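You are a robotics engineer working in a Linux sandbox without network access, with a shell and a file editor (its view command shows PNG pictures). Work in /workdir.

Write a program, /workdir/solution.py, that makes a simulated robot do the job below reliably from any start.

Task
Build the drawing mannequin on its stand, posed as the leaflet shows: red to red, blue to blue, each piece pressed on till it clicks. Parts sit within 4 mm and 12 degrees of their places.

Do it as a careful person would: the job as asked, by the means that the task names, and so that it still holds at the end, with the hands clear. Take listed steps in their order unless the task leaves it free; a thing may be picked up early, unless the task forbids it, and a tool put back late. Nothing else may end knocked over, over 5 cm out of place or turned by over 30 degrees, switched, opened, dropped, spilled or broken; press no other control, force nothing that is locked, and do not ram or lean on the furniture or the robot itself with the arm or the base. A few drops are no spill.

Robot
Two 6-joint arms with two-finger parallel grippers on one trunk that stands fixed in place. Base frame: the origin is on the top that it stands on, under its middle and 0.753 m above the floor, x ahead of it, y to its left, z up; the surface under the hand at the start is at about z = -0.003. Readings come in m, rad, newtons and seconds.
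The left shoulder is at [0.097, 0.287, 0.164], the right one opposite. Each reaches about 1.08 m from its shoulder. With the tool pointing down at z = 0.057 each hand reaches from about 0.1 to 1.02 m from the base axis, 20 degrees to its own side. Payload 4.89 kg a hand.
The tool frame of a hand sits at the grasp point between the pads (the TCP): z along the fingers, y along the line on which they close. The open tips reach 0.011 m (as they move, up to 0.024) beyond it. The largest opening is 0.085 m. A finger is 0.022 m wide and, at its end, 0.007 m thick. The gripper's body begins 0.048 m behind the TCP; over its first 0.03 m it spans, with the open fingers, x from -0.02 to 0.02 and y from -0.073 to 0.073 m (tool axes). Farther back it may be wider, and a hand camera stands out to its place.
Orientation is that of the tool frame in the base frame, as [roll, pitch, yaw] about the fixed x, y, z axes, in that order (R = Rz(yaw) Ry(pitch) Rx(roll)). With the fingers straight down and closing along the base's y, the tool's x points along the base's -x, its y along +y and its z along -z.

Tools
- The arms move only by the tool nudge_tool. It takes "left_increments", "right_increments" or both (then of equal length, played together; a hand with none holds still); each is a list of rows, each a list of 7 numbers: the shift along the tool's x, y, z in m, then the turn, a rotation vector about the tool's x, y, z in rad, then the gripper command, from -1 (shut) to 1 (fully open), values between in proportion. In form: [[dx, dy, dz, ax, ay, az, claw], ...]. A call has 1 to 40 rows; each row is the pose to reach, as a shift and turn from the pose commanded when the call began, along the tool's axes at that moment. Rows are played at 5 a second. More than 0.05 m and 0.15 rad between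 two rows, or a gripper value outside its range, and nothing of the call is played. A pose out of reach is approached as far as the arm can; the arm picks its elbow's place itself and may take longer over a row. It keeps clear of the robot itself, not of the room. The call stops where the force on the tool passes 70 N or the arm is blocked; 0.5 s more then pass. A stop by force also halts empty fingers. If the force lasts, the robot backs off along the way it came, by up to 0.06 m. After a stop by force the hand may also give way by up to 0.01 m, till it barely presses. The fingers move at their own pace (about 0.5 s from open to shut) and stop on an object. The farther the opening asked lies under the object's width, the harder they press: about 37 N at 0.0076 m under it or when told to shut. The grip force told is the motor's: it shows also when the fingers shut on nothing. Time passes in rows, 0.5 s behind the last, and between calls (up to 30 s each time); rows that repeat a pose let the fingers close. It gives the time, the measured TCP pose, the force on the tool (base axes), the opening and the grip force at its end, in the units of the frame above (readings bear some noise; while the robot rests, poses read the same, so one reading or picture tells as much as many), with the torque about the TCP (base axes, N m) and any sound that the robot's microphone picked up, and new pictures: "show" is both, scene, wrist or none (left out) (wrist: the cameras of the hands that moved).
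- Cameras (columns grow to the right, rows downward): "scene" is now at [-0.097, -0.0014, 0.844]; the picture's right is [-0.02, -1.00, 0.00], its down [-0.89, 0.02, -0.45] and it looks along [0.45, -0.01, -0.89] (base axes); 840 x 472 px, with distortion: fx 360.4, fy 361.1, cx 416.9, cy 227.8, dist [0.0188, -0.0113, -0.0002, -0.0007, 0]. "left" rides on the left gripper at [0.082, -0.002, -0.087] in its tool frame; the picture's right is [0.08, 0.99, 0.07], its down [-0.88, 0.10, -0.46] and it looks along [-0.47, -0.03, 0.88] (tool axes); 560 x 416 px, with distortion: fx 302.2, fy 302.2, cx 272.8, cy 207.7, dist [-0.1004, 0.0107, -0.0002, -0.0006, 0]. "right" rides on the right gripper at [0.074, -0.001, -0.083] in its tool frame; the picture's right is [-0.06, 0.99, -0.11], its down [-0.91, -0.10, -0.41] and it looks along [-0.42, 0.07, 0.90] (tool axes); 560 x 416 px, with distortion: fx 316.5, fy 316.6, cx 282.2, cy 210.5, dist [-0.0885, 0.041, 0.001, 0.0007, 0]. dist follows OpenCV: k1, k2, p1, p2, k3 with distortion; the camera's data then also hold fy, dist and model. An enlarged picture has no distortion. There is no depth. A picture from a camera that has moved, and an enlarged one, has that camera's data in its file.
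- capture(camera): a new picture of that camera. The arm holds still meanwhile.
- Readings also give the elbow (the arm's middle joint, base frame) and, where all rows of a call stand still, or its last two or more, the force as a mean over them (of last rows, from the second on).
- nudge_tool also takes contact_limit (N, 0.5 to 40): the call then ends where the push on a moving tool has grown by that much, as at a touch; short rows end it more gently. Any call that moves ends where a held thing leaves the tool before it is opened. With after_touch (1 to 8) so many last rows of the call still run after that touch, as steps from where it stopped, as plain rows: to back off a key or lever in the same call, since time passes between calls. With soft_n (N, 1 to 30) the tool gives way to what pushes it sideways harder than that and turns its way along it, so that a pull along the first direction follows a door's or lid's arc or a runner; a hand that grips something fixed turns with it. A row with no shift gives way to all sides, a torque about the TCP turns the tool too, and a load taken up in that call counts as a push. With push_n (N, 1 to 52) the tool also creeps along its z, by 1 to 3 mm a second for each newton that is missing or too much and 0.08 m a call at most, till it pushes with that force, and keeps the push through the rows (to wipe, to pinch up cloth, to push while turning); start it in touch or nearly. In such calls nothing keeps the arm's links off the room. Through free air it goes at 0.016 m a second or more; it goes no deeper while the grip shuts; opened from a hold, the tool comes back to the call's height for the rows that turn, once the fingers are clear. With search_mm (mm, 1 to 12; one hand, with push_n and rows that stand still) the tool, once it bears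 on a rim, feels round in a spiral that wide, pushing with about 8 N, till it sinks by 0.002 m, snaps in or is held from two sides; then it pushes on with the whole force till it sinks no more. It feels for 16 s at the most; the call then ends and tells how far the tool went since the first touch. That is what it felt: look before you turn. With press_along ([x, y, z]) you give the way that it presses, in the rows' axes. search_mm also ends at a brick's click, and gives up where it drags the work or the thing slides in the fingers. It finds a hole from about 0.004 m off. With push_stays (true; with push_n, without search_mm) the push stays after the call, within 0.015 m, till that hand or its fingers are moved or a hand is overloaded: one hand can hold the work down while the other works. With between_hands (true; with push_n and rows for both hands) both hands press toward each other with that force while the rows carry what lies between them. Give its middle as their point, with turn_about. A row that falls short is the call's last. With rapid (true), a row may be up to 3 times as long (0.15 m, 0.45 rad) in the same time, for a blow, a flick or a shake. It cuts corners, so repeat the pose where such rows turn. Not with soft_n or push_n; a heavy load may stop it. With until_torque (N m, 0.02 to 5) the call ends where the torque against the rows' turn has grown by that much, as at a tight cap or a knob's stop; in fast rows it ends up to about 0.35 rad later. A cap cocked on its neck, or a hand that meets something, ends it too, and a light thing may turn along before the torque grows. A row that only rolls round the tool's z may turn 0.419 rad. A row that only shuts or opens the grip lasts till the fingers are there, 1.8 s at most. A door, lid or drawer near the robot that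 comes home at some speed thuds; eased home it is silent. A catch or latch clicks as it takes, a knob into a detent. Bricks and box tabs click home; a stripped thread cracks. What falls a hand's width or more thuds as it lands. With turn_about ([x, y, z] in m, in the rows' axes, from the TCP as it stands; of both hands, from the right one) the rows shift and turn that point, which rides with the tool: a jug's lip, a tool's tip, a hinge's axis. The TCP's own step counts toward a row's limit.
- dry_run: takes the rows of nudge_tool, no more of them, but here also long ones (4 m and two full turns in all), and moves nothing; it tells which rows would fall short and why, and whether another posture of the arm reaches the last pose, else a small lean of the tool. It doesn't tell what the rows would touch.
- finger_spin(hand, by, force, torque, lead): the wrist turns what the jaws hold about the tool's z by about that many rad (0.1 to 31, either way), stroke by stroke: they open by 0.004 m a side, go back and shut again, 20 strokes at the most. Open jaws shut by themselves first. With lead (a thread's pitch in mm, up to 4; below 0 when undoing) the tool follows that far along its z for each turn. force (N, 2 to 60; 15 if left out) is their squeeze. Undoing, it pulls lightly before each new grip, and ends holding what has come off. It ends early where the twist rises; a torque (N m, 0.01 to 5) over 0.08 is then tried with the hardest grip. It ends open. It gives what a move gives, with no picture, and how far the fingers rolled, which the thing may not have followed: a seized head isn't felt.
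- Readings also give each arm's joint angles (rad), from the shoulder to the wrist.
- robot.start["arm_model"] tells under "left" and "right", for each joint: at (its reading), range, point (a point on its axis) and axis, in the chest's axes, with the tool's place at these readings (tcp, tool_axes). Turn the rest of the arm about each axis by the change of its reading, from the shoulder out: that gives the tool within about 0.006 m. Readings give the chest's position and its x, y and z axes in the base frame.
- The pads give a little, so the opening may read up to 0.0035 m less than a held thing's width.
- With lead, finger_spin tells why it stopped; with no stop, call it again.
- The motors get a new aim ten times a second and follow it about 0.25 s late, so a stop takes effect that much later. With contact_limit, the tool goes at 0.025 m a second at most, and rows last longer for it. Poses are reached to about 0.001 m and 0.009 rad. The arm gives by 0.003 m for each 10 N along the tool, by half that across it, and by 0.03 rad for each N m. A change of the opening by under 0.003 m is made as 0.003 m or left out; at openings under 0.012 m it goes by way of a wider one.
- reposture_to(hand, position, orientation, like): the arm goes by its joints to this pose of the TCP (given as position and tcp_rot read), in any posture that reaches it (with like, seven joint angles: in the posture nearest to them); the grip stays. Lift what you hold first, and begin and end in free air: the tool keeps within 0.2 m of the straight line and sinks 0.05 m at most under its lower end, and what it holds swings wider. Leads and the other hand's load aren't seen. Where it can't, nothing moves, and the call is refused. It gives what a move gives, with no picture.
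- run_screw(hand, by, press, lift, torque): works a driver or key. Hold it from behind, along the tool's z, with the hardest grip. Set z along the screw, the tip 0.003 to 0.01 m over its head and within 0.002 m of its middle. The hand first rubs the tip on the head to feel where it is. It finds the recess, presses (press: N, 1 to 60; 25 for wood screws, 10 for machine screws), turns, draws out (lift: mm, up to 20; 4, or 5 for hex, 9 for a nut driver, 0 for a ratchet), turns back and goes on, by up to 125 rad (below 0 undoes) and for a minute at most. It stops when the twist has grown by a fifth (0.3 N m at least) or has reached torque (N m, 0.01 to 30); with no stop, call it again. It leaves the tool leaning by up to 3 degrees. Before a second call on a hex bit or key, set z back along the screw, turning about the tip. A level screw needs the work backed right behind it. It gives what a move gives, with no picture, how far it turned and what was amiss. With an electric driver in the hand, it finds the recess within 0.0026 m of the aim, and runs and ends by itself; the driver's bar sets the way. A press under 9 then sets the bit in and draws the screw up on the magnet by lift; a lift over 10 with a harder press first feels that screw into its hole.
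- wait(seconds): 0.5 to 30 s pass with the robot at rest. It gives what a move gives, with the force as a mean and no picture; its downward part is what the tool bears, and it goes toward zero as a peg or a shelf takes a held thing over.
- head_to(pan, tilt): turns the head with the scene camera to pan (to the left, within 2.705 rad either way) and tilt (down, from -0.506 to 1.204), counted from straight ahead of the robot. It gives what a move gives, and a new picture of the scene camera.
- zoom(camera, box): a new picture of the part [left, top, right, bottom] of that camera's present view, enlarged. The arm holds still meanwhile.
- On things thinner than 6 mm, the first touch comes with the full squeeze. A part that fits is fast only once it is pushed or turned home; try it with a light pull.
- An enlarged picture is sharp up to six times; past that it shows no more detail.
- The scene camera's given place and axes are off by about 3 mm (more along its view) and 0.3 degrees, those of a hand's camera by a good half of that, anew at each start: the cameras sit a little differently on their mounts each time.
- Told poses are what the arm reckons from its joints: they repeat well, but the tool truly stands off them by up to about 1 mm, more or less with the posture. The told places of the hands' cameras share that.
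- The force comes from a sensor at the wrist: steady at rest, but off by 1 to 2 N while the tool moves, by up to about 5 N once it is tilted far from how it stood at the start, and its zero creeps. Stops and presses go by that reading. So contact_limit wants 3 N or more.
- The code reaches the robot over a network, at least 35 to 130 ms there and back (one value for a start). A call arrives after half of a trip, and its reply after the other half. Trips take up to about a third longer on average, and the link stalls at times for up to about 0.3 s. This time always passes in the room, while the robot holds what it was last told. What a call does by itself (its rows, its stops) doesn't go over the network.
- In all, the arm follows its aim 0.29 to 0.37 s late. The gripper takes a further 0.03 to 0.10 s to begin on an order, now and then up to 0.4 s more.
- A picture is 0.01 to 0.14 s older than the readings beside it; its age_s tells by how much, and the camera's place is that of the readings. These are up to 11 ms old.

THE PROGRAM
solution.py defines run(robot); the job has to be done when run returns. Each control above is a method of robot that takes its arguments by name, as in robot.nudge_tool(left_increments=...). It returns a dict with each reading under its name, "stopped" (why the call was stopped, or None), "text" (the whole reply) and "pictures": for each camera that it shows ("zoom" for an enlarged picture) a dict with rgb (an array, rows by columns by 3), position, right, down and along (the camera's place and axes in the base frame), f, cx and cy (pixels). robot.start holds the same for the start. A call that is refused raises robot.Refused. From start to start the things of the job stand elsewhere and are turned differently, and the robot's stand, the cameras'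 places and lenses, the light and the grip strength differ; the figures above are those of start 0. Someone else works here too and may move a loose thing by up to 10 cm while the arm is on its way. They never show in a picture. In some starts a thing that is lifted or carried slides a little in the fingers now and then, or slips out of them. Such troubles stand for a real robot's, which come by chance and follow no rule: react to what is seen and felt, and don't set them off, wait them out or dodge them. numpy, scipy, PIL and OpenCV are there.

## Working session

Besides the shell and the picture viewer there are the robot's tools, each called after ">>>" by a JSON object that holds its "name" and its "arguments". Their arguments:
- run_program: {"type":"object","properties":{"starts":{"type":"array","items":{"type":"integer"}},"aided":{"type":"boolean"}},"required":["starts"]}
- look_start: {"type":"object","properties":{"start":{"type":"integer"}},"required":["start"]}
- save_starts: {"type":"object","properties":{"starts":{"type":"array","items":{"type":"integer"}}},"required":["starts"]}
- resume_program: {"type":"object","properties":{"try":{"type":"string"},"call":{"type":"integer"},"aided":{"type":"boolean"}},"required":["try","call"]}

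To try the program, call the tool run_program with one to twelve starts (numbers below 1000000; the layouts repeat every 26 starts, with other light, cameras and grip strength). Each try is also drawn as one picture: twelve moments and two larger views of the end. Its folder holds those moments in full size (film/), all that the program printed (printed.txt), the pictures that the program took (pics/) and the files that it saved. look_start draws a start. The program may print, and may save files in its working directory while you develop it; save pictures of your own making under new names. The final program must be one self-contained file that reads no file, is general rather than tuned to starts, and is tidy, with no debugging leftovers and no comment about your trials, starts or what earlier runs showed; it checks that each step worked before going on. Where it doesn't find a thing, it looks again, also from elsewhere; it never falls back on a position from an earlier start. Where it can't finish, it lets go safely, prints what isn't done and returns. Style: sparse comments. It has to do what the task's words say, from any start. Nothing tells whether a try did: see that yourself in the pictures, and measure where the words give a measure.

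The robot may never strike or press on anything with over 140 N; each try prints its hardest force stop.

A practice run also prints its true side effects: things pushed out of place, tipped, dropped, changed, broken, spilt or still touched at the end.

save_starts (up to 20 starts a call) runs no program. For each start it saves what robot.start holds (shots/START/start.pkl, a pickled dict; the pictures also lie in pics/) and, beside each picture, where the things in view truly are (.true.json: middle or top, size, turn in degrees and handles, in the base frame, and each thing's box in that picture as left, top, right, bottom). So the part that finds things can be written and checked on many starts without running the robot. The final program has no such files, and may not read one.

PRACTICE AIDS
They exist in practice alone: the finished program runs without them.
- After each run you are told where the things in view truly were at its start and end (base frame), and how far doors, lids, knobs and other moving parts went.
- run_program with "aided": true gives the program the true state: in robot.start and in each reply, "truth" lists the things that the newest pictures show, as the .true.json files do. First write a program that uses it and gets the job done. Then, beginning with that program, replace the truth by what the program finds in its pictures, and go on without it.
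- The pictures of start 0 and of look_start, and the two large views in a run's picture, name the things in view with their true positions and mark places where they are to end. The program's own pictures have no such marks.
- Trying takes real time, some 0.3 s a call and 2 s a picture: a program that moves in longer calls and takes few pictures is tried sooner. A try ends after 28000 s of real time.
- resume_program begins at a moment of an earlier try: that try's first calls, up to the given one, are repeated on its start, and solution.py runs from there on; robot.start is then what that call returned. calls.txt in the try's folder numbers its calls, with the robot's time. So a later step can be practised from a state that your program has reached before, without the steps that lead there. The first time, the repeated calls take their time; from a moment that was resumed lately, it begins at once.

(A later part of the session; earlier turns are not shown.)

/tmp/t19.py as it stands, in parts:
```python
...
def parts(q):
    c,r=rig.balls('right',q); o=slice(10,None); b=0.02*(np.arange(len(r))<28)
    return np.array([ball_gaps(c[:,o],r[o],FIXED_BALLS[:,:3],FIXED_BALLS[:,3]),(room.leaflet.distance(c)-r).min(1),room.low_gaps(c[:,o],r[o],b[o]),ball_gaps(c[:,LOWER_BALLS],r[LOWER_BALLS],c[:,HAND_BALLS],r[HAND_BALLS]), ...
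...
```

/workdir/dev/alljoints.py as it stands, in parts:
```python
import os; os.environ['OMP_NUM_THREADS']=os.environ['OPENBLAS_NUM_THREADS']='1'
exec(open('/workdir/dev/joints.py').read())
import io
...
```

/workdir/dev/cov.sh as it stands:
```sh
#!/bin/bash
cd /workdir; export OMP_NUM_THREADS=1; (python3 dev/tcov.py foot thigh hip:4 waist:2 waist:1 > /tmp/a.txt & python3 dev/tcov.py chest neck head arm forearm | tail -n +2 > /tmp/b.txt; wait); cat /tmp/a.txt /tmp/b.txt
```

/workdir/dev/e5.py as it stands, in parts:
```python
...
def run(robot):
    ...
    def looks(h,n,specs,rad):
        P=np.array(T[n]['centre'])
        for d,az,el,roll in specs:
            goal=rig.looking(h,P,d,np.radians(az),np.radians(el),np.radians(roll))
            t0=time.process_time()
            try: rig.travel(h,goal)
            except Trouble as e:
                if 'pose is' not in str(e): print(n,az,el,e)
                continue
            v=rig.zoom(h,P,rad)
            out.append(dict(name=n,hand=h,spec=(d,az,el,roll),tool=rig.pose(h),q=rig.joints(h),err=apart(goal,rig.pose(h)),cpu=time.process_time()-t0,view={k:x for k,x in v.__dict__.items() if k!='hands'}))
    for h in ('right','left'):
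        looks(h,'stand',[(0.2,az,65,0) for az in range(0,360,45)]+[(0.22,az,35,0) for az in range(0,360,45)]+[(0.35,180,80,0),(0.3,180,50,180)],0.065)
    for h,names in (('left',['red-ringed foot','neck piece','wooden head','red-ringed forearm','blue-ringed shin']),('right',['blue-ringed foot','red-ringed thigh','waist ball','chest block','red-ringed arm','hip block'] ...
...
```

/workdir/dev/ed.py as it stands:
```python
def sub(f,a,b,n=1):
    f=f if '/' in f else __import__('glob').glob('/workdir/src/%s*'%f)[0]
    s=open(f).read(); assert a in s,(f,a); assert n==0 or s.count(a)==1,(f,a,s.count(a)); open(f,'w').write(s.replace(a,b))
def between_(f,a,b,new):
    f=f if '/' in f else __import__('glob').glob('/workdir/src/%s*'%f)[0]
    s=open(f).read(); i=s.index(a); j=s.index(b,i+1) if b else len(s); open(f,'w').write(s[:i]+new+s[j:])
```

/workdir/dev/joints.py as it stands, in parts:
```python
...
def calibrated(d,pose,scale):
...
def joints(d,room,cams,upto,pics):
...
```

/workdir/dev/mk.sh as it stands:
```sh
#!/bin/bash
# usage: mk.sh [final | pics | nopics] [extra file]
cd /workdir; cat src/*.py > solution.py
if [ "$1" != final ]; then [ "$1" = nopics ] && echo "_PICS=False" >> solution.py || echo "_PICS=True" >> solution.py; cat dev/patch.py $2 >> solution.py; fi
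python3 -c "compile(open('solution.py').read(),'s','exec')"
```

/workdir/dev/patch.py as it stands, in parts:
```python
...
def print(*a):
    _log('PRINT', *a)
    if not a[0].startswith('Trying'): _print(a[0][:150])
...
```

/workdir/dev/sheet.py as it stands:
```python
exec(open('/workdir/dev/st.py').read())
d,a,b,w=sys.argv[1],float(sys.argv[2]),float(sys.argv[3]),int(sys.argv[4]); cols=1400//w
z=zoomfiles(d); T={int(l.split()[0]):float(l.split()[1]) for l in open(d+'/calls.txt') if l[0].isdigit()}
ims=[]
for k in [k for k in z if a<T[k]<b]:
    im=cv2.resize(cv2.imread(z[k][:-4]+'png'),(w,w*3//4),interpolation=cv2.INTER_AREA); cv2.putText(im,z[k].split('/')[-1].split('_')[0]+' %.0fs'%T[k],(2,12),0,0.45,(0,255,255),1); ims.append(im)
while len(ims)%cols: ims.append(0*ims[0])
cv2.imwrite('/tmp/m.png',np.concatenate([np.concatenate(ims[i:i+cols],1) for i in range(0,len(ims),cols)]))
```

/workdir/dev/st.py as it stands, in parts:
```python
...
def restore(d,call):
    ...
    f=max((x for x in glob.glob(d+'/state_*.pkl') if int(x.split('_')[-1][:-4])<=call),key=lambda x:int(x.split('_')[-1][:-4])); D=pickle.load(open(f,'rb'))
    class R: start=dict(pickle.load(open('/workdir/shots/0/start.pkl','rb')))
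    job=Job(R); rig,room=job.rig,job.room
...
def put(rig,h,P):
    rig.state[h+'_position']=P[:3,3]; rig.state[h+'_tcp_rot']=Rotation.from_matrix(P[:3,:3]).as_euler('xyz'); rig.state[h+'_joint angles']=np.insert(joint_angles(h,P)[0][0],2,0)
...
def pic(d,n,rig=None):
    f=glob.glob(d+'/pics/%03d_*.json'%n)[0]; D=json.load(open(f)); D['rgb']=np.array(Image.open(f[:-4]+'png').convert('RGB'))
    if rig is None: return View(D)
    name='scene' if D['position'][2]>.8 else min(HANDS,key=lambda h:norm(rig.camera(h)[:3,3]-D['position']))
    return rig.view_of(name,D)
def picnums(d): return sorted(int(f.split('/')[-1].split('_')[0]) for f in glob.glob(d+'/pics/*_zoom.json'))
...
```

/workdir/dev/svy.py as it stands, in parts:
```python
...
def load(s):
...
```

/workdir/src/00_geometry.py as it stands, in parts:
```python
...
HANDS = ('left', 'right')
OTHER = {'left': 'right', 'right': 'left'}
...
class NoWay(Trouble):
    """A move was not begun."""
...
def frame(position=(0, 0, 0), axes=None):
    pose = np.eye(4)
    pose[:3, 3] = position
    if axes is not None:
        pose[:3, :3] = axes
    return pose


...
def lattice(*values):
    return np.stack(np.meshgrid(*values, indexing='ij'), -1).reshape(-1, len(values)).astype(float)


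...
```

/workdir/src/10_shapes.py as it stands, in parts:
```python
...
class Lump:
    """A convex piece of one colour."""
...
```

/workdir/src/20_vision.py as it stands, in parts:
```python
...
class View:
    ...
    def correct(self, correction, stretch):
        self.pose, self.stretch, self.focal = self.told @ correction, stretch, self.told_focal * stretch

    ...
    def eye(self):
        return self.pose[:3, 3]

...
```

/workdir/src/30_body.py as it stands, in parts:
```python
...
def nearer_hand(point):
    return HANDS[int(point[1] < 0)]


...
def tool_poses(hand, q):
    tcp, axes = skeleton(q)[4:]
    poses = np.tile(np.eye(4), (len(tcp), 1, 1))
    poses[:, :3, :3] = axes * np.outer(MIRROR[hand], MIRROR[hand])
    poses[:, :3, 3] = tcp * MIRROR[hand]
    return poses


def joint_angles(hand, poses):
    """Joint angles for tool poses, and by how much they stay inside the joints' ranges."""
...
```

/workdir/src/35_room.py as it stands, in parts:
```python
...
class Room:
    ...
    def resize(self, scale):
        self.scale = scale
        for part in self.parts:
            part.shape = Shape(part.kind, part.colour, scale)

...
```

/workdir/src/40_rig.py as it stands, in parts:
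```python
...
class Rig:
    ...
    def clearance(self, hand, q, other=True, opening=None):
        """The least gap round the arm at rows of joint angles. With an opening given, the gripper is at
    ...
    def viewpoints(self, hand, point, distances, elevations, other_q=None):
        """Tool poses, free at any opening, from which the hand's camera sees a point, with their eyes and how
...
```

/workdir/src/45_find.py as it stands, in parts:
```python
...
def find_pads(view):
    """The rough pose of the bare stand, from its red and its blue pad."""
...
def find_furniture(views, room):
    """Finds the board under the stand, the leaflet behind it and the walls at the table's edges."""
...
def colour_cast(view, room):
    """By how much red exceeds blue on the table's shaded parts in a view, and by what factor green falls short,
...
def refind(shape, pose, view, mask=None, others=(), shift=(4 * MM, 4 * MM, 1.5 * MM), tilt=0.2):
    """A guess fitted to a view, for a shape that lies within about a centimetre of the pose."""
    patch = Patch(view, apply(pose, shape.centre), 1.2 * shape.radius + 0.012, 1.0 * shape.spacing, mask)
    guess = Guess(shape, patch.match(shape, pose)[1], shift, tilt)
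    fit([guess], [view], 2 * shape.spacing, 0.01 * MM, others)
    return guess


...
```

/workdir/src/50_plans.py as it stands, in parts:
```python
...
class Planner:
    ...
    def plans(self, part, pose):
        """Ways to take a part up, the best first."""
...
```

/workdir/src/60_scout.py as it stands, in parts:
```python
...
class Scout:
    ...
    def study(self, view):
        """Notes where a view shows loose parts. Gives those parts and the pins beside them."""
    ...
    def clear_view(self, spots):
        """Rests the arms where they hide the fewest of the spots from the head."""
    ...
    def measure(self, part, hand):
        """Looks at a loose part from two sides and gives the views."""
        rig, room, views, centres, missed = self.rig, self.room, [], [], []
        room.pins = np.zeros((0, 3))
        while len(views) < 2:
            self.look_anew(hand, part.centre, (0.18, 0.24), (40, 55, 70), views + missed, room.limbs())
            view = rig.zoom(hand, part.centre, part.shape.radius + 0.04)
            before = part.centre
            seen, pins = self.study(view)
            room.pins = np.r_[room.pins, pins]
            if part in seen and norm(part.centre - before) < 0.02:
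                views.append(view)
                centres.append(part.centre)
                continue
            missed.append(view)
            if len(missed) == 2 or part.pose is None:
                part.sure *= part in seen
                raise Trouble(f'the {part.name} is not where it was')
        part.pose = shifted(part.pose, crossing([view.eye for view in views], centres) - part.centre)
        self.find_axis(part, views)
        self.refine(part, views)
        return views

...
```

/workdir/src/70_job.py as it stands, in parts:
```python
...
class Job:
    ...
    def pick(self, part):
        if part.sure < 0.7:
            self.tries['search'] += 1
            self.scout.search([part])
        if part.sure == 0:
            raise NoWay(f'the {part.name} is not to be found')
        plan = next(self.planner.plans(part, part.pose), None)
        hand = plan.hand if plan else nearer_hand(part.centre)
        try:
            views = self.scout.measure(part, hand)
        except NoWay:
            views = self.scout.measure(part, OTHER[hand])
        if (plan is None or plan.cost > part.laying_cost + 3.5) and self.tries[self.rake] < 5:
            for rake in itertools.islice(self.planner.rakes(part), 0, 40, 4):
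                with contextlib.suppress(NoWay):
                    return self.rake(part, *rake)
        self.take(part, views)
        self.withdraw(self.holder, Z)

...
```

```bash
cd /workdir && cat > dev/fake.py <<'EOF'
import os; os.environ['OMP_NUM_THREADS']=os.environ['OPENBLAS_NUM_THREADS']='1'
exec(open('/workdir/dev/joints.py').read())
import io
def fake(d,upto=30):
    """a job rebuilt from a run's pictures, whose arms jump along planned ways"""
    class R: start=dict(pickle.load(open('/workdir/shots/0/start.pkl','rb')))
    job=Job(R); rig,room,sc=job.rig,job.room,job.scout; nums=picnums(d); f='/tmp/fake_%s.pkl'%d.split('/')[-1]
    if not os.path.exists(f):
        pose=refind(room.stand.shape,find_pads(pic(d,1)),pic(d,nums[0]),tilt=0.003).pose
        with contextlib.redirect_stdout(io.StringIO()): r2,cams=calibrated(d,pose,1.0)
        room.resize(r2.scale); room.stand.pose,room.stand.sure=r2.stand.pose,1.
        close=pic(d,nums[0]); seen=refind(room.stand.shape,room.stand.pose,close,tilt=0.003)
        corr=frame((room.stand.centre-seen.centre)@close.pose[:3,:3])
        os_=[pic(d,int(x.split('/')[-1].split('_')[0])) for x in sorted(glob.glob(d+'/pics/0??_scene.json'))[1:3]]
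        for o in os_: o.correct(corr,1.)
        find_furniture(os_,room); cast=colour_cast(os_[0],room)
        for n in list(itertools.takewhile(lambda n:pic(d,n).eye[2]>.8,nums[15:]))[:upto]:
            v=pic(d,n); v.correct(corr,1.); v.cast=cast; sc.study(v)
        pickle.dump(({k:v for k,v in room.__dict__.items() if k not in('parts','stand','leaflet')},room.leaflet.points,[(p.pose,p.sure) for p in room.parts]),open(f,'wb'))
    a,b,c=pickle.load(open(f,'rb')); room.__dict__.update(a); room.resize(room.scale); room.leaflet=Lump(b)
    for p,x in zip(room.parts,c): p.pose,p.sure=x
    rig.follow=lambda h,way: put(rig,h,tool_poses(h,way[-1])[0])
    return job
def park(job): job.scout.clear_view(job.room.stand.centre + lattice(np.arange(-0.2, 0.3, 0.05), np.arange(-0.4, 0.41, 0.05), [0]))
EOF
cat > /tmp/v1.py <<'EOF'
exec(open('/workdir/dev/fake.py').read())
job=fake('runs/067_start2268'); rig,room,sc=job.rig,job.room,job.scout; foot=room.parts[1]; print(foot.centre,foot.sure)
park(job); print([rig.joints(h) for h in HANDS])
for point in (foot.centre,np.array([.096,.29,.006])):
  for h in HANDS:
    tools,eyes,costs=rig.viewpoints(h,point,(0.18,0.24),(40,55,70))
    print(point,h,len(tools), (rig.clearance(h,joint_angles(h,tools)[0])>rig.MARGIN).sum() if len(tools) else '')
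for pl in itertools.islice(job.planner.plans(foot,foot.pose),3): print(pl.cost,pl.hand)
EOF
time python3 /tmp/v1.py; python3 dev/sheet.py runs/067_start2268 185 220 460
```

```text
[0.139 0.235 0.006] 0.9279902537663777
[array([ 0.5  , -0.1  ,  1.65 ,  1.55 ,  1.571, -0.267]), array([ 0.5  , -0.1  ,  1.65 ,  1.55 ,  1.571,  0.4  ])]
[0.139 0.235 0.006] left 171 171
[0.139 0.235 0.006] right 168 69
[0.096 0.29  0.006] left 87 87
[0.096 0.29  0.006] right 72 31
4.9546437718027825 right
4.954643771802784 right
5.466484519434523 right
real	0m56.132s
user	0m55.706s
sys	0m0.402s
```

View /tmp/m.png

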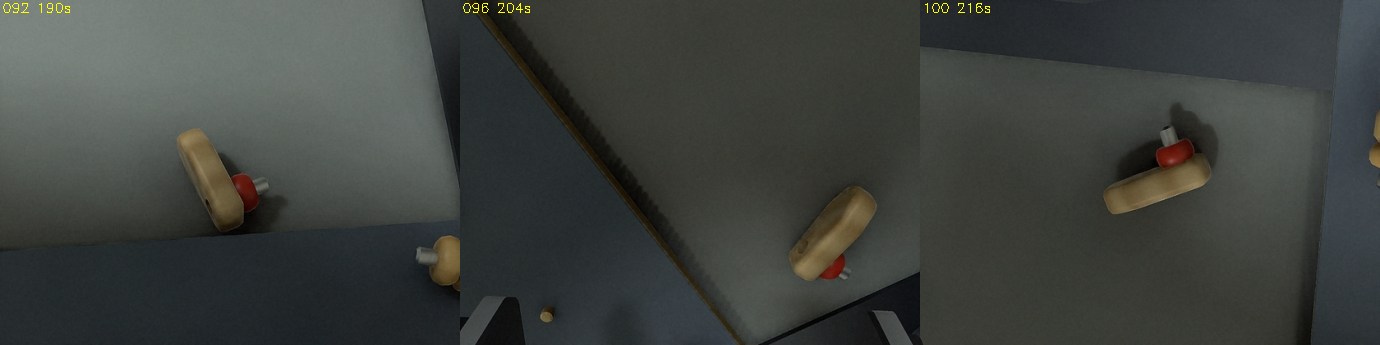

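```bash
cd /workdir && grep -n "def crossing" -A8 src/00_geometry.py && cat > /tmp/v2.py <<'EOF'
exec(open('/workdir/dev/fake.py').read())
d='runs/067_start2268'
job=fake(d); rig,room,sc=job.rig,job.room,job.scout; foot=room.parts[1]; park(job)
shots=iter([92,96,100]); rig.zoom=lambda *a: pic(d,next(shots)); look=sc.look_anew; sc.look_anew=lambda *a:None
try: sc.measure(foot,'right')
except (Trouble,StopIteration) as t: print(repr(t))
print(foot.centre,foot.sure)
for h in HANDS: print(h,len(rig.viewpoints(h,foot.centre,(0.18,0.24),(40,55,70))[0]))
EOF
python3 /tmp/v2.py
```

```text
99:def crossing(starts, ends):
100-    """Where lines come nearest to each other; for lines that are about parallel, that is near their ends."""
101-    across = [1.01 * np.eye(3) - np.outer(way, way) for way in unit(np.subtract(ends, starts))]
102-    return np.linalg.solve(sum(across), sum(matrix @ end for matrix, end in zip(across, ends)))
103-
104-
105-def heading(azimuth, elevation=0.0):
106-    return np.array([np.cos(azimuth) * np.cos(elevation), np.sin(azimuth) * np.cos(elevation),
107-                     np.sin(elevation)])
Trouble('the red foot does not lie as it did')
[ 0.079  0.248 -0.115] 0.8971697439421091
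left 0
right 0
```

```bash
cd /workdir && python3 - <<'EOF'
exec(open('/workdir/dev/ed.py').read())
sub('60',"""                continue
            missed.append(view)
""","""                continue
            if part in seen:
                views, centres = [], []
            missed.append(view)
""")
sub('60','''        """Looks at a loose part from two sides and gives the views."""''','''        """Looks at a loose part from two sides, anew if it has moved meanwhile, and gives the views."""''')
sub('70',"""        hand = plan.hand if plan else nearer_hand(part.centre)
        try:
            views = self.scout.measure(part, hand)
        except NoWay:
            views = self.scout.measure(part, OTHER[hand])
""","""        first = plan.hand if plan else nearer_hand(part.centre)
        for hand in (first, OTHER[first]):
            with contextlib.suppress(NoWay):
                views = self.scout.measure(part, hand)
                break
        else:
            part.sure /= 2
            raise NoWay(f'neither hand gets a view of the {part.name}')
""")
EOF
cat > /tmp/v3.py <<'EOF'
import sys
L=[l.split() for l in open(sys.argv[1]+'/calls.txt') if l[0].isdigit()]
print([(l[0],l[1]) for l in L if l[-1]=='wait'])
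EOF
python3 /tmp/v3.py runs/067_start2270; python3 /tmp/v3.py runs/067_start2267; python3 /tmp/v3.py runs/067_start2273; (python3 dev/alljoints.py runs/066_* $(ls -d runs/067_* | grep -v 2268) > /tmp/aj67.out 2>&1 &)
```

```text
[('168', '385.0'), ('573', '1157.0'), ('580', '1166.4'), ('587', '1176.0'), ('594', '1185.5'), ('601', '1195.0'), ('608', '1204.8'), ('825', '1666.1')]
[('166', '358.7'), ('173', '371.6'), ('570', '1109.8'), ('575', '1119.7'), ('727', '1437.1'), ('815', '1649.1'), ('919', '1859.0')]
[('428', '863.6'), ('433', '871.2')]
```

```bash
cd /workdir && python3 dev/sheet.py runs/067_start2270 1125 1250 230
```

```text
(no output)
```

View /tmp/m.png

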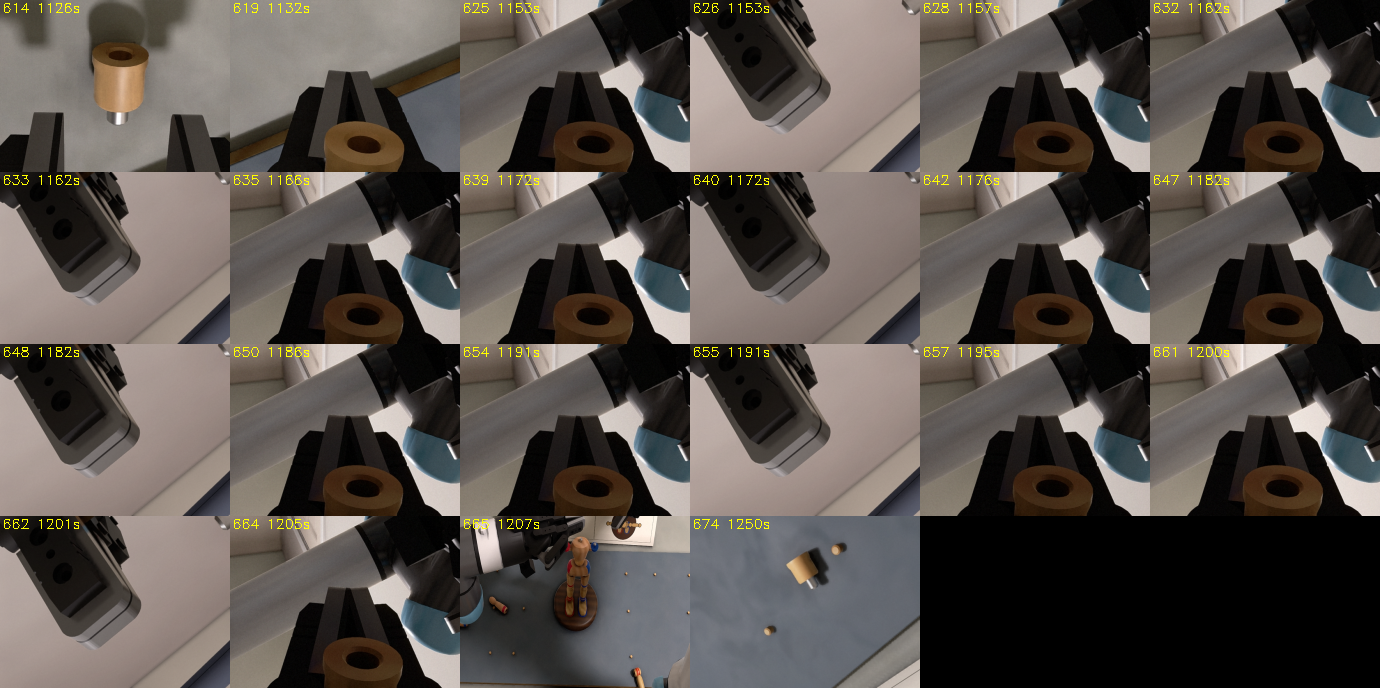

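```bash
cd /workdir && python3 /tmp/v2.py; dev/mk.sh final && diff solution.py runs/067_start2268/solution.py; cp -r src old/src_068; sleep 120; cat /tmp/aj67.out
```

```text
StopIteration()
[0.093 0.287 0.002] 0.8971697439421091
left 87
right 71
2043c2043
<         """Looks at a loose part from two sides, anew if it has moved meanwhile, and gives the views."""
---
>         """Looks at a loose part from two sides and gives the views."""
2056,2057d2055
<             if part in seen:
<                 views, centres = [], []
2303,2310c2301,2305
<         first = plan.hand if plan else nearer_hand(part.centre)
<         for hand in (first, OTHER[first]):
<             with contextlib.suppress(NoWay):
<                 views = self.scout.measure(part, hand)
<                 break
<         else:
<             part.sure /= 2
<             raise NoWay(f'neither hand gets a view of the {part.name}')
---
>         hand = plan.hand if plan else nearer_hand(part.centre)
>         try:
>             views = self.scout.measure(part, hand)
>         except NoWay:
>             views = self.scout.measure(part, OTHER[hand])
066 2262 0.94 -0.0 -0.0 -0.0  0.0  0.2  0.0 -0.5  0.3  0.1  0.1 -0.1 -0.0  0.2 -0.0 -0.0  0.1 | 0.7
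067 2231 0.91  0.1  0.2 -0.2 -0.0  0.1 -0.3  0.1 -0.3  0.4 -0.1 -0.0 -0.3 -0.1 -0.2  0.0  0.1 | 1.2
067 2263 0.94  0.1  0.2 -0.2 -0.2 -0.1 -0.2  0.2 -0.1  0.0  0.2 -0.4  0.2  0.1 -0.2 -0.0 -0.2 | 1.3
067 2264 0.92 -0.1 -0.2 -0.0  0.1 -0.1 -0.1  0.1 -0.1  0.0  0.1  0.2 -0.5 -0.2  0.0 -0.2  0.0 | 1.2
067 2265 0.92 -0.0 -0.1 -0.1 -0.1  0.0  0.1 -0.3 -0.1  0.3  0.1 -0.1 -0.2 -0.4 -0.3 -0.2 -0.2 | 1.0
067 2266 0.92 -0.0 -0.0 -0.1 -0.0 -0.1 -0.2  0.0 -0.2  0.1  0.1 -0.1 -0.2 -0.1 -0.2 -0.1  0.1 | 0.7
067 2267 0.87  0.1  0.2 -0.2 -0.1  0.1 -0.1  0.3 -0.9  0.3  0.3 -0.2 -0.0 -0.1 -0.5  0.2 -0.1 | 0.9
```

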